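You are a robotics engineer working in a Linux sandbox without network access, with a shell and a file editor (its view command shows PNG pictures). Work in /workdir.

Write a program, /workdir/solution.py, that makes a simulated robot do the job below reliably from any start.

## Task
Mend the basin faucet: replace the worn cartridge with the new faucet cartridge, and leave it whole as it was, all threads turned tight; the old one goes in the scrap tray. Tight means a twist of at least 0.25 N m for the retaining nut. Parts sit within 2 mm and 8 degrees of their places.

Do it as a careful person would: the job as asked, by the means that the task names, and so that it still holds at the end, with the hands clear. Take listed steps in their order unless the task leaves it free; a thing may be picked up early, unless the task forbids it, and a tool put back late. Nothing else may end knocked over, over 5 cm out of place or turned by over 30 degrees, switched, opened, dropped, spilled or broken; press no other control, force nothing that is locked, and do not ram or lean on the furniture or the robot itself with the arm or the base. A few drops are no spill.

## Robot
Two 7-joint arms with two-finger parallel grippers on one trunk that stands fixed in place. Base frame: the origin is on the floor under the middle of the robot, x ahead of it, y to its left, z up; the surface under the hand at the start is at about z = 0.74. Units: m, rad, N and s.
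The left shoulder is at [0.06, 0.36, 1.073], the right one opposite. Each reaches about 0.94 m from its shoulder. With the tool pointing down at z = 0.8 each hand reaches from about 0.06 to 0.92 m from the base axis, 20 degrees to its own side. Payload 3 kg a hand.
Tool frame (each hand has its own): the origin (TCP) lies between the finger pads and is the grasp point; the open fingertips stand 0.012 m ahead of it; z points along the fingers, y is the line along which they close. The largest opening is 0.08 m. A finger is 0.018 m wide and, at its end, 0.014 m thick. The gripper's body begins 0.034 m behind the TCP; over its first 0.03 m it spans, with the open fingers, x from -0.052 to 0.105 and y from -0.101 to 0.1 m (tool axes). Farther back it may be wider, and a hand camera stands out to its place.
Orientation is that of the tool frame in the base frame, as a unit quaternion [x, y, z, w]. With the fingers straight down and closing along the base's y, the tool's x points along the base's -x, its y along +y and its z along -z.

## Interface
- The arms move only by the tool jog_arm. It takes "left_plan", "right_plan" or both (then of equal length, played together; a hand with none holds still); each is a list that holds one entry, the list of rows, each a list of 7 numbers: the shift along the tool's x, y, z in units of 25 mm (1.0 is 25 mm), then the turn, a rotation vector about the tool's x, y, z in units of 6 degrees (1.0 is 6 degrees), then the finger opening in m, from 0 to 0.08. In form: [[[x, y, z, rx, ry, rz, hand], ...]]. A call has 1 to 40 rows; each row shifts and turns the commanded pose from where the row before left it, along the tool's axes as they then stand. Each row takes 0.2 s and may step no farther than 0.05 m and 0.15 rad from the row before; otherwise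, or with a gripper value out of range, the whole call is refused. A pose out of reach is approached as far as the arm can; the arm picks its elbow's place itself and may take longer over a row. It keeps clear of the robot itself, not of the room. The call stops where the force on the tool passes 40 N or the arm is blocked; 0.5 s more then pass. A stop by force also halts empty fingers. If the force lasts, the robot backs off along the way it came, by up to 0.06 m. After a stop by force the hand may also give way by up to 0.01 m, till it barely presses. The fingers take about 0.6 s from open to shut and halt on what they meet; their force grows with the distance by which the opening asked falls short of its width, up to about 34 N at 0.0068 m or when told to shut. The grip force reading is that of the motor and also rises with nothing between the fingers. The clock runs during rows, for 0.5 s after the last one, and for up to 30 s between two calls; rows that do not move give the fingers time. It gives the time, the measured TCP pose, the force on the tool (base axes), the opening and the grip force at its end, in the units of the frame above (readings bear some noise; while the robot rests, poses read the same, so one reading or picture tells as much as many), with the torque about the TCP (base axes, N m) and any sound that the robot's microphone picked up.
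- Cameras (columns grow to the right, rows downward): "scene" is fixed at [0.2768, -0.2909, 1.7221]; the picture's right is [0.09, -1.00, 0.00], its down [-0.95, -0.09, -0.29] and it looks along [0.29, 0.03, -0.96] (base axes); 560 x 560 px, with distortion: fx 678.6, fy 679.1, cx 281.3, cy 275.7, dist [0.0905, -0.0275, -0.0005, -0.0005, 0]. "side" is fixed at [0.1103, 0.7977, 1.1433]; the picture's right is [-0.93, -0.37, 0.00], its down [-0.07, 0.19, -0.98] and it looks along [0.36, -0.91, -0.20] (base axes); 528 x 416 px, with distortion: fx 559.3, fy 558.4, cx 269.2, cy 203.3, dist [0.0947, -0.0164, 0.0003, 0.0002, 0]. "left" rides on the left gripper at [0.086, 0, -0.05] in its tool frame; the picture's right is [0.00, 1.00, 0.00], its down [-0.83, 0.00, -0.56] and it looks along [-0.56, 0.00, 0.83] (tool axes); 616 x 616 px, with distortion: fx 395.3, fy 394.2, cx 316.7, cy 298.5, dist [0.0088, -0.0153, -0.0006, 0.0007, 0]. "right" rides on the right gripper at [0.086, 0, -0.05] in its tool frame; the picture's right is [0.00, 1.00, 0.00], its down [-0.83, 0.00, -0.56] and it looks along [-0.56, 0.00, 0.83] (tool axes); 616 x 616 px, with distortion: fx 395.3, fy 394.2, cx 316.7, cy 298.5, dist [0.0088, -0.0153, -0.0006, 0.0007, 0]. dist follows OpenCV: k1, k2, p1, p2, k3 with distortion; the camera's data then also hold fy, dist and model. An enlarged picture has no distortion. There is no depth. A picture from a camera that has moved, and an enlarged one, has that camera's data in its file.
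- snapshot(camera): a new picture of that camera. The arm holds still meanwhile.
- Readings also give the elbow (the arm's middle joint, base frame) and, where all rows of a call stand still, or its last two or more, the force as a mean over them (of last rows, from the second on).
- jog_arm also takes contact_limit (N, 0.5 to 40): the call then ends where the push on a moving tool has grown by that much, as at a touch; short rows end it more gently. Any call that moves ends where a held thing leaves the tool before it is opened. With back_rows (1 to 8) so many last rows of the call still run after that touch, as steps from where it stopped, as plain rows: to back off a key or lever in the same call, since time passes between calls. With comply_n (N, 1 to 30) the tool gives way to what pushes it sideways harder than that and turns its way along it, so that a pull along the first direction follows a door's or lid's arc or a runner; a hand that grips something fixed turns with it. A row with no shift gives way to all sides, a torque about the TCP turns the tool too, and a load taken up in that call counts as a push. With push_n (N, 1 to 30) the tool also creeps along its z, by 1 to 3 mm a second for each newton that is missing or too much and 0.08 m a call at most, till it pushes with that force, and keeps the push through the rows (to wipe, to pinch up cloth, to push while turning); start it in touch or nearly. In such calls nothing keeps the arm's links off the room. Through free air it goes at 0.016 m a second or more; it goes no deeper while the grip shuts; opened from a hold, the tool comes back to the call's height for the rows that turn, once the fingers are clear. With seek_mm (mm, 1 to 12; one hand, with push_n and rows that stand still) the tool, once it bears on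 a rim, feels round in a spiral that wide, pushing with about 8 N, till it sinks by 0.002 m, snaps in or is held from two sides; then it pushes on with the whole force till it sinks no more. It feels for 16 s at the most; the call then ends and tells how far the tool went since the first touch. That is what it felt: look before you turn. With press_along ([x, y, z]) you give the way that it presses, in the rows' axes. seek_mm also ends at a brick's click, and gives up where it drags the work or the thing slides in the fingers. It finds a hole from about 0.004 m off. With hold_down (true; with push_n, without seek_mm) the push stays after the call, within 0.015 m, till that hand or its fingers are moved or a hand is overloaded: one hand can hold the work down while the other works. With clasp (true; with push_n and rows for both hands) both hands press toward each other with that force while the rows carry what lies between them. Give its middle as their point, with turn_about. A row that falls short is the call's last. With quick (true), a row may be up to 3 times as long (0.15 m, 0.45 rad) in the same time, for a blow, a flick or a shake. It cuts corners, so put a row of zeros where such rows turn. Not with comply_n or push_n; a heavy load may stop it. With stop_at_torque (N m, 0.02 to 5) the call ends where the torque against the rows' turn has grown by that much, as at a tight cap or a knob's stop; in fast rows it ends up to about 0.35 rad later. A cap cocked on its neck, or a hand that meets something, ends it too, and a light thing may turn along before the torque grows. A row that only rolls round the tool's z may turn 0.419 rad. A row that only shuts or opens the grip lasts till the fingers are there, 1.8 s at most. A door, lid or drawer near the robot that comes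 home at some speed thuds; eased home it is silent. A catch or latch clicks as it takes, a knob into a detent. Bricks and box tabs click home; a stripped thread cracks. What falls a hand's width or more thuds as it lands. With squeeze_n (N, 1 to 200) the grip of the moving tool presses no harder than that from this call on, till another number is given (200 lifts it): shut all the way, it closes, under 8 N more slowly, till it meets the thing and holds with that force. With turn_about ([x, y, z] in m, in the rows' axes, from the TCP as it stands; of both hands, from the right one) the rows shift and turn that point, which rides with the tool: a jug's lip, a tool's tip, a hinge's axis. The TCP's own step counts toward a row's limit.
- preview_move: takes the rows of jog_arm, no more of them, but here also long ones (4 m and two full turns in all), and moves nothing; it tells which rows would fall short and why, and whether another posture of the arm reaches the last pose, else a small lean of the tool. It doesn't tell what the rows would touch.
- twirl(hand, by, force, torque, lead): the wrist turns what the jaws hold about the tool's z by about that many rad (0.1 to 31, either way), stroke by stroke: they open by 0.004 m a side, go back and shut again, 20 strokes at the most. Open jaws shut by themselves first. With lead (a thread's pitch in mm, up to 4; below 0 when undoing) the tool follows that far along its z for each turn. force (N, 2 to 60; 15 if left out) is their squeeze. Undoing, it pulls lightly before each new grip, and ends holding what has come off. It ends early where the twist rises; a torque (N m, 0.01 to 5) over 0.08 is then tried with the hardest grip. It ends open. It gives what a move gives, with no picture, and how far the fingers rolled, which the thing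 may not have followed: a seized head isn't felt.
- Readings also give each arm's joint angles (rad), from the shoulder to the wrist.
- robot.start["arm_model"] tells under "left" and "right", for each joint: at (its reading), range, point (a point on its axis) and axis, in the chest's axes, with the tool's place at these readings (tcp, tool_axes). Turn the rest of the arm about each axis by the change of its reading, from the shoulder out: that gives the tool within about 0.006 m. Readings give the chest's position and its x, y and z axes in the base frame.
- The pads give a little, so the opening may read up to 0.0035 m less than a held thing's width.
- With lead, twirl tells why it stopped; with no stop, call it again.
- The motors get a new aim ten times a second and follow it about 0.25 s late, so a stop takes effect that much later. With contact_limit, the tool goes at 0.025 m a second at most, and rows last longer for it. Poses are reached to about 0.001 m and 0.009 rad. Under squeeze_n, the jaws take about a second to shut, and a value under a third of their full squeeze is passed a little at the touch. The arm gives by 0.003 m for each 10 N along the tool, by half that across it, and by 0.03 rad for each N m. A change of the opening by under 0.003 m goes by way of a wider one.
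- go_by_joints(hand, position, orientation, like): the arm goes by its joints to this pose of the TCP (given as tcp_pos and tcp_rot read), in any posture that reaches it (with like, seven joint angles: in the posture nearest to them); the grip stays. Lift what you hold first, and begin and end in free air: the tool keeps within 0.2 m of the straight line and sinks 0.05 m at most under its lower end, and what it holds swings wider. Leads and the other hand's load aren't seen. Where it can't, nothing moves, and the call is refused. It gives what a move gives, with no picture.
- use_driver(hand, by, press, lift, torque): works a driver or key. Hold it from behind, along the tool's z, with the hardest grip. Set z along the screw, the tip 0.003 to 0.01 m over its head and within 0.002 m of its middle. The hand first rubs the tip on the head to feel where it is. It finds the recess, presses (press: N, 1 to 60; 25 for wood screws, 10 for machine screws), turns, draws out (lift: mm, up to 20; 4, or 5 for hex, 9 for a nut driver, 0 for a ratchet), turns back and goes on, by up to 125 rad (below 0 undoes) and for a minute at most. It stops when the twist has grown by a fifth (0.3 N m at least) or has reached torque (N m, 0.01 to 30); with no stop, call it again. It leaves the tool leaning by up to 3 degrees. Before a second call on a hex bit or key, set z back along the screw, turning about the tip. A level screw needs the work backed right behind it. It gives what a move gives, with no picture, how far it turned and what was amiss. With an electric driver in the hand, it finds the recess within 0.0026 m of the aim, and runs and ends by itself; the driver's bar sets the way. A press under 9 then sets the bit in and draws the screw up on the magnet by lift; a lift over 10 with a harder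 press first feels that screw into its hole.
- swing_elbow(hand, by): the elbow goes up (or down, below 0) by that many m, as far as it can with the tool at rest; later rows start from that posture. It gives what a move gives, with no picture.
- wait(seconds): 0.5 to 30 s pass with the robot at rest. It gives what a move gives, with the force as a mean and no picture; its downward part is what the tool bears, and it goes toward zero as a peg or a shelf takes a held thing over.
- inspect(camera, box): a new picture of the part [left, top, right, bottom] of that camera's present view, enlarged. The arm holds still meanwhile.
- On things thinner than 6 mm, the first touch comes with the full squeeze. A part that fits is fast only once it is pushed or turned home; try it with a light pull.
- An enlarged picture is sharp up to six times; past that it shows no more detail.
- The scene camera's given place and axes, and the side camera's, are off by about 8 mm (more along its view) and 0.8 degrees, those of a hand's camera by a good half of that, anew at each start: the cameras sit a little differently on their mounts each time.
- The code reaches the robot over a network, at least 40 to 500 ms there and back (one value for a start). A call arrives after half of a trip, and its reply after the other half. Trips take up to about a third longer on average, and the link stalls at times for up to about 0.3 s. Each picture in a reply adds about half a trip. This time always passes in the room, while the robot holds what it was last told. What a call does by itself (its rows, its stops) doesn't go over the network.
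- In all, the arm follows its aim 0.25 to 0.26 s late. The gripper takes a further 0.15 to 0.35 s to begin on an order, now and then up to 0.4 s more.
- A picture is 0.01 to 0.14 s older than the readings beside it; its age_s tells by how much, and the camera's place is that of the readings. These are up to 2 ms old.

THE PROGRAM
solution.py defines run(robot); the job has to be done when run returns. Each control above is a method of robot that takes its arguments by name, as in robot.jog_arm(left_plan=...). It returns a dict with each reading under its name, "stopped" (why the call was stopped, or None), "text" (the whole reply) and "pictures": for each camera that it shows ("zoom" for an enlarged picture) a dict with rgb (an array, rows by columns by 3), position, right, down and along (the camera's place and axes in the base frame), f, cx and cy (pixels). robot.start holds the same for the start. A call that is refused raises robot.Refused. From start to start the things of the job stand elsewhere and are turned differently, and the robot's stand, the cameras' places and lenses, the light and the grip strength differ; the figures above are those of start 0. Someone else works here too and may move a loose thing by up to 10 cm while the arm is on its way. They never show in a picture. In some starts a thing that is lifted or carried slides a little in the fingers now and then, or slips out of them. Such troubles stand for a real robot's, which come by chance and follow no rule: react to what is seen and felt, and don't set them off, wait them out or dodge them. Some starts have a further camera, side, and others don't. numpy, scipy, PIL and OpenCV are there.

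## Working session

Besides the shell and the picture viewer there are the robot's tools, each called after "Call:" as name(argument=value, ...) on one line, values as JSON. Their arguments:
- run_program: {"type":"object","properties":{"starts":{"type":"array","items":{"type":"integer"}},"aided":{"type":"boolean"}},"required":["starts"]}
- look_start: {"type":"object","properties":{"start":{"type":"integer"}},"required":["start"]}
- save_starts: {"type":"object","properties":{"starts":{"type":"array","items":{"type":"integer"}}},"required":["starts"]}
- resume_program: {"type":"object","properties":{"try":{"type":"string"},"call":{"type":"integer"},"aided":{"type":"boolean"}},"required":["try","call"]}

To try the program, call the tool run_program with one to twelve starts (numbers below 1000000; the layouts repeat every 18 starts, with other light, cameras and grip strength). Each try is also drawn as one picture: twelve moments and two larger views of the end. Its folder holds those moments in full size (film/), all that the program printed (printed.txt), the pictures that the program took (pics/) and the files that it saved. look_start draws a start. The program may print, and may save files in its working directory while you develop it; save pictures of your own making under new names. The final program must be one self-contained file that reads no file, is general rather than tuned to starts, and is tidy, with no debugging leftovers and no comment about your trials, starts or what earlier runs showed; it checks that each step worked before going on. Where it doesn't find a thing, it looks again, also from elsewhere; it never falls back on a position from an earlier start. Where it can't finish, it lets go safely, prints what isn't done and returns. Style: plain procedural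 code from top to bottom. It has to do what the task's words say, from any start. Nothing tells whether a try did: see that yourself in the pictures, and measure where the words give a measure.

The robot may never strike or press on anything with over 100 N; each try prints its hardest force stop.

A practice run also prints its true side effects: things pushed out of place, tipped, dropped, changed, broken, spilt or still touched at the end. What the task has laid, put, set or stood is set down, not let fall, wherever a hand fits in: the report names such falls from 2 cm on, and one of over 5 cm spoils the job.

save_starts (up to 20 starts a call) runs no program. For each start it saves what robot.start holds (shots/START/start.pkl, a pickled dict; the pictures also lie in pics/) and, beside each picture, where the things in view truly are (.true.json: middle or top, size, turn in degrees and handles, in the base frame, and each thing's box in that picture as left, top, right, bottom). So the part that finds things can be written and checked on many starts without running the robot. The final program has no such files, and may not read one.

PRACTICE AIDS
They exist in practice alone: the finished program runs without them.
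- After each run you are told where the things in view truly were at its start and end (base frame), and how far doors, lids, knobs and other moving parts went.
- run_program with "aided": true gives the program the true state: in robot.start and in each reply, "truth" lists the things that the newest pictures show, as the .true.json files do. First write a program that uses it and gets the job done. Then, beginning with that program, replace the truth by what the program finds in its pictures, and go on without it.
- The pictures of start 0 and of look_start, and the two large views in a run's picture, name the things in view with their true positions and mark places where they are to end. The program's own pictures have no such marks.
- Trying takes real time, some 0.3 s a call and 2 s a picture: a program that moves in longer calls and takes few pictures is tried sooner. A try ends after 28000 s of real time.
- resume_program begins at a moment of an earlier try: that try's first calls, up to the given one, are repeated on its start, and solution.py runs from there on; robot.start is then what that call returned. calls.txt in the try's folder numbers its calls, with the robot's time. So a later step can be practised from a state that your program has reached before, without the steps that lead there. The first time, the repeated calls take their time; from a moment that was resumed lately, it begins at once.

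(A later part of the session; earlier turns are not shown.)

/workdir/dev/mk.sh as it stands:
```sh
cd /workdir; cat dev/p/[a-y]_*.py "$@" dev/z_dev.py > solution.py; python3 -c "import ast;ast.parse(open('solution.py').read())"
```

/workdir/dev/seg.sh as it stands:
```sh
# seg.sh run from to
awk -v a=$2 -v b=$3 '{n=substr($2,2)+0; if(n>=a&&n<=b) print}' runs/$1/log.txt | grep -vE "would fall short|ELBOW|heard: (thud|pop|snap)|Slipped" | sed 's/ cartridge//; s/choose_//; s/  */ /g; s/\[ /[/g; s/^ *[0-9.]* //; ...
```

Call:
run_program(starts=[348,349,351,352,353,355,357,358], aided=true)

```text
start 348: the program ran to its end; ended at 611 s after 312 calls; force stops 0; side effects: none; picture: runs/058_start348/film.png
truly, at the start (base frame, m): faucet cartridge middle [0.405, -0.22, 0.773], turned 171.0 degrees; retaining nut middle [0.54, -0.32, 0.839], turned -90.0 degrees; faucet lever middle [0.509, -0.32, 0.88], turned -90.0 degrees; worn cartridge middle [0.538, -0.32, 0.843], turned -90.0 degrees; scrap tray top [0.575, -0.13, 0.744], turned -87.0 degrees; number zero tile middle [0.425, 0.017, 0.789], turned -90.0 degrees; number three tile middle [0.425, 0.058, 0.789], turned -90.0 degrees; oak number board middle [0.55, 0.14, 0.757], turned -90.0 degrees; scrap tray middle [0.575, -0.13, 0.757], turned -87.0 degrees; number nine tile middle [0.425, 0.099, 0.789], turned -90.0 degrees; number one tile middle [0.425, 0.14, 0.789], turned -90.0 degrees; number six tile middle [0.425, 0.181, 0.789], turned -90.0 degrees; tile holder middle [0.425, 0.14, 0.754], turned -90.0 degrees; number zero tile middle [0.425, 0.222, 0.789], turned -90.0 degrees; leaflet middle [0.781, -0.284, 0.873], turned -94.0 degrees; number eight tile middle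 [0.425, 0.263, 0.789], turned -90.0 degrees
truly, at the end (base frame, m): faucet cartridge middle [0.374, -0.21, 0.773], turned -161.0 degrees; retaining nut middle [0.54, -0.32, 0.839], turned -90.0 degrees; faucet lever middle [0.406, -0.448, 0.756], turned -69.0 degrees; worn cartridge middle [0.538, -0.32, 0.843], turned -90.0 degrees; scrap tray top [0.575, -0.13, 0.744], turned -87.0 degrees; number six tile middle [0.425, 0.181, 0.789], turned -90.0 degrees; number one tile middle [0.425, 0.14, 0.789], turned -90.0 degrees; number zero tile middle [0.425, 0.222, 0.789], turned -90.0 degrees; number nine tile middle [0.425, 0.099, 0.789], turned -90.0 degrees; number eight tile middle [0.425, 0.263, 0.789], turned -90.0 degrees; number three tile middle [0.425, 0.058, 0.789], turned -90.0 degrees; number zero tile middle [0.425, 0.017, 0.789], turned -90.0 degrees; tile holder middle [0.425, 0.14, 0.754], turned -90.0 degrees; leaflet middle [0.781, -0.284, 0.873], turned -94.0 degrees; scrap tray middle [0.575, -0.13, 0.757], turned -87.0 degrees

start 349: the program ran to its end; ended at 237 s after 144 calls; force stops 0; side effects: none; picture: runs/058_start349/film.png
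truly, at the start (base frame, m): faucet cartridge middle [0.72, -0.043, 0.773], turned 144.0 degrees; retaining nut middle [0.74, -0.32, 0.839], turned -90.0 degrees; faucet lever middle [0.709, -0.32, 0.88], turned -90.0 degrees; worn cartridge middle [0.738, -0.32, 0.843], turned -90.0 degrees; scrap tray top [0.607, -0.226, 0.744], turned 84.0 degrees; number three tile middle [0.625, 0.058, 0.789], turned -90.0 degrees; number nine tile middle [0.625, 0.099, 0.789], turned -90.0 degrees; number zero tile middle [0.625, 0.017, 0.789], turned -90.0 degrees; number one tile middle [0.625, 0.14, 0.789], turned -90.0 degrees; number six tile middle [0.625, 0.181, 0.789], turned -90.0 degrees; number zero tile middle [0.625, 0.222, 0.789], turned -90.0 degrees; tile holder middle [0.625, 0.14, 0.754], turned -90.0 degrees; number eight tile middle [0.625, 0.263, 0.789], turned -90.0 degrees; measuring jug middle [0.32, -0.773, 1.02], turned 180.0 degrees; oak number board middle [0.75, 0.14, 0.757], turned -90.0 degrees; scrap tray middle [0.607, -0.226, 0.757], turned 84.0 degrees
truly, at the end (base frame, m): faucet cartridge middle [0.72, -0.043, 0.773], turned 144.0 degrees; retaining nut middle [0.74, -0.32, 0.839], turned -90.0 degrees; faucet lever middle [0.599, -0.264, 0.756], turned 61.0 degrees; worn cartridge middle [0.738, -0.32, 0.843], turned -90.0 degrees; scrap tray top [0.603, -0.226, 0.744], turned 82.0 degrees; leaflet middle [0.944, -0.338, 0.873], turned -81.0 degrees; scrap tray middle [0.603, -0.226, 0.757], turned 82.0 degrees; number zero tile middle [0.625, 0.017, 0.789], turned -90.0 degrees; number three tile middle [0.625, 0.058, 0.789], turned -90.0 degrees; number nine tile middle [0.625, 0.099, 0.789], turned -90.0 degrees; oak number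 board middle [0.75, 0.14, 0.757], turned -90.0 degrees

start 351: the program ran to its end; ended at 446 s after 272 calls; force stops 0; side effects: none; picture: runs/058_start351/film.png
truly, at the start (base frame, m): faucet cartridge middle [0.43, -0.19, 0.773], turned -34.0 degrees; retaining nut middle [0.54, -0.32, 0.839], turned -90.0 degrees; faucet lever middle [0.509, -0.32, 0.88], turned -90.0 degrees; worn cartridge middle [0.538, -0.32, 0.843], turned -90.0 degrees; scrap tray top [0.575, -0.13, 0.744], turned -87.0 degrees; number zero tile middle [0.425, 0.017, 0.789], turned -90.0 degrees; number three tile middle [0.425, 0.058, 0.789], turned -90.0 degrees; number nine tile middle [0.425, 0.099, 0.789], turned -90.0 degrees; number one tile middle [0.425, 0.14, 0.789], turned -90.0 degrees; measuring jug middle [0.12, -0.773, 1.02], turned 180.0 degrees; number six tile middle [0.425, 0.181, 0.789], turned -90.0 degrees; scrap tray middle [0.575, -0.13, 0.757], turned -87.0 degrees; tile holder middle [0.425, 0.14, 0.754], turned -90.0 degrees; number zero tile middle [0.425, 0.222, 0.789], turned -90.0 degrees; oak number board middle [0.55, 0.14, 0.757], turned -90.0 degrees
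truly, at the end (base frame, m): faucet cartridge middle [0.43, -0.19, 0.773], turned -34.0 degrees; retaining nut middle [0.54, -0.32, 0.839], turned -90.0 degrees; faucet lever middle [0.457, -0.436, 0.756], turned -24.0 degrees; worn cartridge middle [0.538, -0.32, 0.843], turned -90.0 degrees; scrap tray top [0.575, -0.13, 0.744], turned -87.0 degrees; leaflet middle [0.764, -0.386, 0.873], turned -87.0 degrees; number nine tile middle [0.425, 0.099, 0.789], turned -90.0 degrees; number one tile middle [0.425, 0.14, 0.789], turned -90.0 degrees; number three tile middle [0.425, 0.058, 0.789], turned -90.0 degrees; number six tile middle [0.425, 0.181, 0.789], turned -90.0 degrees; scrap tray middle [0.575, -0.13, 0.757], turned -87.0 degrees; number zero tile middle [0.425, 0.017, 0.789], turned -90.0 degrees; number zero tile middle [0.425, 0.222, 0.789], turned -90.0 degrees; number eight tile middle [0.425, 0.263, 0.789], turned -90.0 degrees; tile holder middle [0.425, 0.14, 0.754], turned -90.0 degrees

start 352: the program ran to its end; ended at 486 s after 278 calls; force stops 0; side effects: none; picture: runs/058_start352/film.png
truly, at the start (base frame, m): faucet cartridge middle [0.383, -0.191, 0.773], turned 162.0 degrees; retaining nut middle [0.54, -0.32, 0.839], turned -90.0 degrees; faucet lever middle [0.509, -0.32, 0.88], turned -90.0 degrees; worn cartridge middle [0.538, -0.32, 0.843], turned -90.0 degrees; scrap tray top [0.534, -0.123, 0.744], turned 48.0 degrees; number zero tile middle [0.425, 0.017, 0.789], turned -90.0 degrees; number three tile middle [0.425, 0.058, 0.789], turned -90.0 degrees; number nine tile middle [0.425, 0.099, 0.789], turned -90.0 degrees; number one tile middle [0.425, 0.14, 0.789], turned -90.0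 degrees; number six tile middle [0.425, 0.181, 0.789], turned -90.0 degrees; tile holder middle [0.425, 0.14, 0.754], turned -90.0 degrees
truly, at the end (base frame, m): faucet cartridge middle [0.372, -0.181, 0.773], turned 147.0 degrees; retaining nut middle [0.54, -0.32, 0.839], turned -90.0 degrees; faucet lever middle [0.448, -0.426, 0.756], turned 36.0 degrees; worn cartridge middle [0.538, -0.32, 0.843], turned -90.0 degrees; scrap tray top [0.534, -0.123, 0.744], turned 48.0 degrees; leaflet middle [0.777, -0.431, 0.873], turned -91.0 degrees; scrap tray middle [0.534, -0.123, 0.757], turned 48.0 degrees; number nine tile middle [0.425, 0.099, 0.789], turned -90.0 degrees; number three tile middle [0.425, 0.058, 0.789], turned -90.0 degrees; number one tile middle [0.425, 0.14, 0.789], turned -90.0 degrees; number zero tile middle [0.425, 0.017, 0.789], turned -90.0 degrees; number six tile middle [0.425, 0.181, 0.789], turned -90.0 degrees; number zero tile middle [0.425, 0.222, 0.789], turned -90.0 degrees; tile holder middle [0.425, 0.14, 0.754], turned -90.0 degrees; number eight tile middle [0.425, 0.263, 0.789], turned -90.0 degrees

start 353: the program ran to its end; ended at 1269 s after 475 calls; force stops 0; side effects: none; picture: runs/058_start353/film.png
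truly, at the start (base frame, m): faucet cartridge middle [0.496, -0.187, 0.773], turned -179.0 degrees; retaining nut middle [0.64, -0.32, 0.839], turned -90.0 degrees; faucet lever middle [0.609, -0.32, 0.88], turned -90.0 degrees; worn cartridge middle [0.638, -0.32, 0.843], turned -90.0 degrees; scrap tray top [0.675, -0.13, 0.744], turned -87.0 degrees; number zero tile middle [0.525, 0.017, 0.789], turned -90.0 degrees; number three tile middle [0.525, 0.058, 0.789], turned -90.0 degrees; number nine tile middle [0.525, 0.099, 0.789], turned -90.0 degrees; number one tile middle [0.525, 0.14, 0.789], turned -90.0 degrees; scrap tray middle [0.675, -0.13, 0.757], turned -87.0 degrees; number six tile middle [0.525, 0.181, 0.789], turned -90.0 degrees; oak number board middle [0.65, 0.14, 0.757], turned -90.0 degrees; tile holder middle [0.525, 0.14, 0.754], turned -90.0 degrees; measuring jug middle [0.22, -0.773, 1.02], turned 180.0 degrees; number zero tile middle [0.525, 0.222, 0.789], turned -90.0 degrees
truly, at the end (base frame, m): faucet cartridge middle [0.496, -0.187, 0.773], turned -179.0 degrees; retaining nut middle [0.64, -0.32, 0.839], turned -90.0 degrees; faucet lever middle [0.68, -0.502, 0.752], turned 113.0 degrees; worn cartridge middle [0.638, -0.32, 0.843], turned -90.0 degrees; scrap tray top [0.675, -0.13, 0.744], turned -87.0 degrees; scrap tray middle [0.675, -0.13, 0.757], turned -87.0 degrees; number zero tile middle [0.525, 0.017, 0.789], turned -90.0 degrees; number three tile middle [0.525, 0.058, 0.789], turned -90.0 degrees; number nine tile middle [0.525, 0.099, 0.789], turned -90.0 degrees; oak number board middle [0.65, 0.14, 0.757], turned -90.0 degrees; number one tile middle [0.525, 0.14, 0.789], turned -90.0 degrees;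 leaflet middle [0.88, -0.367, 0.873], turned -94.0 degrees; tile holder middle [0.525, 0.14, 0.754], turned -90.0 degrees; number six tile middle [0.525, 0.181, 0.789], turned -90.0 degrees; number zero tile middle [0.525, 0.222, 0.789], turned -90.0 degrees

start 355: the program ran to its end; ended at 746 s after 413 calls; force stops 0; side effects: none; picture: runs/058_start355/film.png
truly, at the start (base frame, m): faucet cartridge middle [0.402, -0.034, 0.773], turned -76.0 degrees; retaining nut middle [0.59, -0.32, 0.839], turned -90.0 degrees; faucet lever middle [0.559, -0.32, 0.88], turned -90.0 degrees; worn cartridge middle [0.588, -0.32, 0.843], turned -90.0 degrees; scrap tray top [0.553, -0.141, 0.744], turned -97.0 degrees; number zero tile middle [0.475, 0.017, 0.789], turned -90.0 degrees; number three tile middle [0.475, 0.058, 0.789], turned -90.0 degrees; number nine tile middle [0.475, 0.099, 0.789], turned -90.0 degrees; number one tile middle [0.475, 0.14, 0.789], turned -90.0 degrees; number six tile middle [0.475, 0.181, 0.789], turned -90.0 degrees; oak number board middle [0.6, 0.14, 0.757], turned -90.0 degrees; tile holder middle [0.475, 0.14, 0.754], turned -90.0 degrees; number zero tile middle [0.475, 0.222, 0.789], turned -90.0 degrees; scrap tray middle [0.553, -0.141, 0.757], turned -97.0 degrees; number eight tile middle [0.475, 0.263, 0.789], turned -90.0 degrees; leaflet middle [0.781, -0.242, 0.873], turned -102.0 degrees
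truly, at the end (base frame, m): faucet cartridge middle [0.402, -0.034, 0.773], turned -76.0 degrees; retaining nut middle [0.59, -0.32, 0.839], turned -90.0 degrees; faucet lever middle [0.543, -0.283, 0.801], turned -151.0 degrees; worn cartridge middle [0.588, -0.32, 0.843], turned -90.0 degrees; scrap tray top [0.553, -0.141, 0.744], turned -97.0 degrees; scrap tray middle [0.553, -0.141, 0.757], turned -97.0 degrees; leaflet middle [0.781, -0.242, 0.873], turned -102.0 degrees; number zero tile middle [0.475, 0.017, 0.789], turned -90.0 degrees; number three tile middle [0.475, 0.058, 0.789], turned -90.0 degrees; number nine tile middle [0.475, 0.099, 0.789], turned -90.0 degrees; number six tile middle [0.475, 0.181, 0.789], turned -90.0 degrees; number one tile middle [0.475, 0.14, 0.789], turned -90.0 degrees; number zero tile middle [0.475, 0.222, 0.789], turned -90.0 degrees; number eight tile middle [0.475, 0.263, 0.789], turned -90.0 degrees; oak number board middle [0.6, 0.14, 0.757], turned -90.0 degrees; tile holder middle [0.475, 0.14, 0.754], turned -90.0 degrees

start 357: the program ran to its end; ended at 505 s after 243 calls; force stops 0; side effects: none; picture: runs/058_start357/film.png
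truly, at the start (base frame, m): faucet cartridge middle [0.542, -0.157, 0.773], turned -107.0 degrees; retaining nut middle [0.64, -0.32, 0.839], turned -90.0 degrees; faucet lever middle [0.609, -0.32, 0.88], turned -90.0 degrees; worn cartridge middle [0.638, -0.32, 0.843], turned -90.0 degrees; scrap tray top [0.675, -0.13, 0.744], turned -87.0 degrees; number zero tile middle [0.525, 0.017, 0.789], turned -90.0 degrees; number three tile middle [0.525, 0.058, 0.789], turned -90.0 degrees; number nine tile middle [0.525, 0.099, 0.789], turned -90.0 degrees; number one tile middle [0.525, 0.14, 0.789], turned -90.0 degrees; scrap tray middle [0.675, -0.13, 0.757], turned -87.0 degrees; number six tile middle [0.525, 0.181, 0.789], turned -90.0 degrees; oak number board middle [0.65, 0.14, 0.757], turned -90.0 degrees; tile holder middle [0.525, 0.14, 0.754], turned -90.0 degrees; leaflet middle [0.858, -0.193, 0.873], turned -90.0 degrees; measuring jug middle [0.22, -0.773, 1.02], turned 180.0 degrees
truly, at the end (base frame, m): faucet cartridge middle [0.525, -0.06, 0.773], turned -137.0 degrees; retaining nut middle [0.64, -0.32, 0.839], turned -90.0 degrees; faucet lever middle [0.546, -0.436, 0.756], turned -26.0 degrees; worn cartridge middle [0.638, -0.32, 0.843], turned -90.0 degrees; scrap tray top [0.675, -0.13, 0.744], turned -87.0 degrees; scrap tray middle [0.675, -0.13, 0.757], turned -87.0 degrees; leaflet middle [0.858, -0.193, 0.873], turned -90.0 degrees; number six tile middle [0.525, 0.181, 0.789], turned -90.0 degrees; number one tile middle [0.525, 0.14, 0.789], turned -90.0 degrees; number zero tile middle [0.525, 0.222, 0.789], turned -90.0 degrees; number nine tile middle [0.525, 0.099, 0.789], turned -90.0 degrees; number eight tile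 middle [0.525, 0.263, 0.789], turned -90.0 degrees; number three tile middle [0.525, 0.058, 0.789], turned -90.0 degrees; number zero tile middle [0.525, 0.017, 0.789], turned -90.0 degrees; tile holder middle [0.525, 0.14, 0.754], turned -90.0 degrees

start 358: the program ran to its end; ended at 849 s after 744 calls; force stops 1, the hardest at 40 N; side effects: none; picture: runs/058_start358/film.png
truly, at the start (base frame, m): faucet cartridge middle [0.468, -0.193, 0.773], turned 168.0 degrees; retaining nut middle [0.64, -0.32, 0.839], turned -90.0 degrees; faucet lever middle [0.609, -0.32, 0.88], turned -90.0 degrees; worn cartridge middle [0.638, -0.32, 0.843], turned -90.0 degrees; scrap tray top [0.623, -0.132, 0.744], turned -89.0 degrees; number zero tile middle [0.525, 0.017, 0.789], turned -90.0 degrees; number three tile middle [0.525, 0.058, 0.789], turned -90.0 degrees; number nine tile middle [0.525, 0.099, 0.789], turned -90.0 degrees; number one tile middle [0.525, 0.14, 0.789], turned -90.0 degrees; number six tile middle [0.525, 0.181, 0.789], turned -90.0 degrees; tile holder middle [0.525, 0.14, 0.754], turned -90.0 degrees; number zero tile middle [0.525, 0.222, 0.789], turned -90.0 degrees; oak number board middle [0.65, 0.14, 0.757], turned -90.0 degrees; scrap tray middle [0.623, -0.132, 0.757], turned -89.0 degrees; measuring jug middle [0.22, -0.773, 1.02], turned 180.0 degrees; number eight tile middle [0.525, 0.263, 0.789], turned -90.0 degrees
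truly, at the end (base frame, m): faucet cartridge middle [0.448, -0.199, 0.773], turned -148.0 degrees; retaining nut middle [0.64, -0.32, 0.839], turned -90.0 degrees; faucet lever middle [0.497, -0.158, 0.757], turned 112.0 degrees; worn cartridge middle [0.638, -0.32, 0.843], turned -90.0 degrees; scrap tray top [0.624, -0.132, 0.744], turned -88.0 degrees; scrap tray middle [0.624, -0.132, 0.757], turned -88.0 degrees; number zero tile middle [0.525, 0.017, 0.789], turned -90.0 degrees; number three tile middle [0.525, 0.058, 0.789], turned -90.0 degrees; number nine tile middle [0.525, 0.099, 0.789], turned -90.0 degrees; number one tile middle [0.525, 0.14, 0.789], turned -90.0 degrees; tile holder middle [0.525, 0.14, 0.754], turned -90.0 degrees; number six tile middle [0.525, 0.181, 0.789], turned -90.0 degrees; oak number board middle [0.65, 0.14, 0.757], turned -90.0 degrees; number zero tile middle [0.525, 0.222, 0.789], turned -90.0 degrees; leaflet middle [0.818, -0.422, 0.873], turned -91.0 degrees; number eight tile middle [0.525, 0.263, 0.789], turned -90.0 degrees
```

```bash
cd /workdir && sh dev/mk.sh; cp -r dev/p dev/p_v10; cat > dev/cy.sh <<'E'
for d in runs/$1_*; do echo -n "== ${d##*start} "; grep -E "CYCLE|Trace|FORCE|BUMP" $d/log.txt | sed 's/ cartridge//; s/  */ /g; s/^ *[0-9.]* //; s/CYCLE //; s/glide //; s/the arm was //' | cut -c1-42 | tr '\n' ';'; echo; done
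E
sh dev/cy.sh 058; for x in "349 36 144" "353 36 475" "355 250 413"; do set -- $x; echo "== $1"; sh dev/seg.sh 058_start$1 $2 $3 90 | grep -vE "check_place True|out of reach|NONE|measure_held|FAILED|DROP|find_on" | sed 's/ERR.*\] y[-0-9.]*//' | tail -22; done
```

```text
== 348 #102 OK lever 153 s;#185 OK lever 89 s;#309 OK lever 199 s;
== 349 #94 OK lever 78 s;#142 LOST lever the fingers can't get at t;
== 351 #124 OK lever 160 s;#196 OK lever 72 s;#270 OK lever 69 s;
== 352 #154 BUMP : blocked (forearm on something ;#156 BUMP blocked (forearm on something ou;#180 OK lever 297 s;#227 OK lever 19 s;#275 OK lever 25 s;
== 353 #125 OK lever 202 s;#378 OK lever 693 s;#473 LOST lever the lever was not found;
== 355 #294 OK lever 446 s;#361 OK lever 73 s;#411 LOST lever the lever was not found;
== 357 #117 OK lever 166 s;#164 OK lever 34 s;#240 OK lever 102 s;
== 358 #103 OK lever 95 s;#595 FORCE stopped in row 18 (right hand):;#741 LOST lever the lever was not found;
== 349
#43 LANDED [165. 15. 0.] yaw 52 tilt 0
#64 find lever at [164.9 14.7 -0.2] y52 t0  T0
#65 grip yaw 52 pitch 0 way 0 cost 1.09
#66 grip yaw 52 pitch 0 way 0 cost 1.09
#76 set_down [0.082 0.132 0.023] yaw 64 pitch 0
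#93 find lever at [63.6 96.8 -0.3] y64 t0  T0
#94 grip yaw 64 pitch 0 way 0 cost 0.10
#94 bring DONE lever
#94 CYCLE OK lever 78 s
#104 find lever at [63.8 96.7 -0.1] y64 t0  T0
#105 grip yaw 64 pitch 0 way 0 cost 0.10
#122 LANDED [169. -71. 0.] yaw 151 tilt 175
#142 find lever at [-274.6 63.9 2.6] y-47 t16  T175
#142 !! shove GiveUp("the fingers can't get at the lever")
#142 !! take_loose GiveUp("the fingers can't get at the lever")
#142 !! bring GiveUp("the fingers can't get at the lever")
#142 CYCLE LOST lever the fingers can't get at the lever
#144 END
== 353
#320 find lever at [69.3 -16.5 0. ] y41 t0  T0
#323 shove at [0.059 -0.052 0.025] yaw 90 pitch -34 way [0.025 0.025 0. ] 
#334 find lever at [84.3 0.4 25.7] y45 t176  T0
#337 shove at [0.07 -0.038 0.025] yaw 90 pitch -34 way [0.014 0.014 0. ] 
#346 find lever at [93.2 9.3 25.7] y45 t176  T0
#350 grip yaw -136 pitch -17 way 1 cost 4.75
#362 set_down [0.173 -0.227 0.019] yaw -95 pitch -17
#377 find lever at [167.7 -280.2 -0.8] y85 t0  T0
#378 grip yaw 85 pitch 0 way 0 cost 0.10
#378 bring DONE lever
#378 CYCLE OK lever 693 s
#388 find lever at [167.9 -280.2 -0.7] y85 t0  T0
#389 grip yaw 85 pitch 0 way 0 cost 0.10
#406 LANDED [-78. 241. -4.] yaw -93 tilt 175
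#423 find lever at [-67.2 246.4 21. ] y-175 t90  T175
#424 grip yaw 5 pitch 17 way 1 cost 3.15
#436 find lever at [-67. 246.2 21. ] y-178 t90  T175
#438 shove at [-0.118 0.264 0.016] yaw 60 pitch 0 way [0.102 -0.042 0. ] 
#473 !! find GiveUp('the lever was not found')
#473 !! bring GiveUp('the lever was not found')
#473 CYCLE LOST lever the lever was not found
#475 END
== 355
#293 find lever at [25.9 156.2 0.1] y-50 t0  T0
#294 grip yaw -50 pitch 0 way 0 cost 0.09
#294 bring DONE lever
#294 CYCLE OK lever 446 s
#304 find lever at [26. 156.1 0. ] y-50 t0  T0
#305 grip yaw -50 pitch 0 way 0 cost 0.09
#321 LANDED [77. 47. 0.] yaw 29 tilt 0
#334 find lever at [76.9 46.7 0.2] y29 t0  T0
#335 grip yaw 29 pitch 0 way 0 cost 1.14
#336 grip yaw 29 pitch 0 way 0 cost 1.14
#344 set_down [0.1 0.156 0.027] yaw 65 pitch 0
#360 find lever at [69.2 95. -0.1] y65 t0  T0
#361 grip yaw 65 pitch 0 way 0 cost 0.10
#361 bring DONE lever
#361 CYCLE OK lever 73 s
#371 find lever at [69.1 95.1 0.2] y65 t0  T0
#372 grip yaw 65 pitch 0 way 0 cost 0.10
#389 LANDED [32. -9. 45.] yaw -61 tilt 90
#411 !! find GiveUp('the lever was not found')
#411 !! bring GiveUp('the lever was not found')
#411 CYCLE LOST lever the lever was not found
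#413 END
```

```bash
cd /workdir && ls dev dev/p && wc -l dev/p/*.py && cat dev/mk.sh && diff -rq dev/p dev/p_v10; ls runs | tail -5
```

```text
dev:
base.py
calls.py
cases.py
cy.sh
cyc.sh
drags.py
ds.py
e1.py
e2.py
e3.py
e4.py
e5.py
e6.py
e7.py
e8.py
ed.py
fake.py
geo.py
lg.sh
lib0.py
locked_048.py
mapview.py
mk.sh
mk_lever.py
mkres.py
mont.py
mount0.npy
odd.sh
p
p_v1
p_v10
p_v2
p_v3
p_v4
p_v5
p_v6
p_v7
p_v8
p_v9
per.sh
pics.py
seg.sh
sol_aided1.py
t_blob.py
t_brown.py
t_cal.py
t_col.py
t_dim.py
t_dots.py
t_face.py
t_glare.py
t_grip.py
t_hand.py
t_ik.py
t_lever.py
t_map.py
t_mask.py
t_one.py
t_opt.py
t_park.py
t_perch.py
t_shove.py
t_spot.py
tr.py
x_aided1.py
x_aidlib.py
x_drop.py
x_elbow.py
x_lever.py
x_nut.py
x_perch.py
x_pos.py
x_pos2.py
x_probe.py
x_seek.py
x_stick.py
x_tip.py
x_torture.py
z_dev.py

dev/p:
a_head.py
b_cam.py
c_move.py
d_map.py
e_faucet.py
f_find.py
g_handle.py
h_job.py
  147 dev/p/a_head.py
  171 dev/p/b_cam.py
  154 dev/p/c_move.py
  168 dev/p/d_map.py
  119 dev/p/e_faucet.py
  487 dev/p/f_find.py
  461 dev/p/g_handle.py
  204 dev/p/h_job.py
 1911 total
cd /workdir; cat dev/p/[a-y]_*.py "$@" dev/z_dev.py > solution.py; python3 -c "import ast;ast.parse(open('solution.py').read())"
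058_start352
058_start353
058_start355
058_start357
058_start358
```

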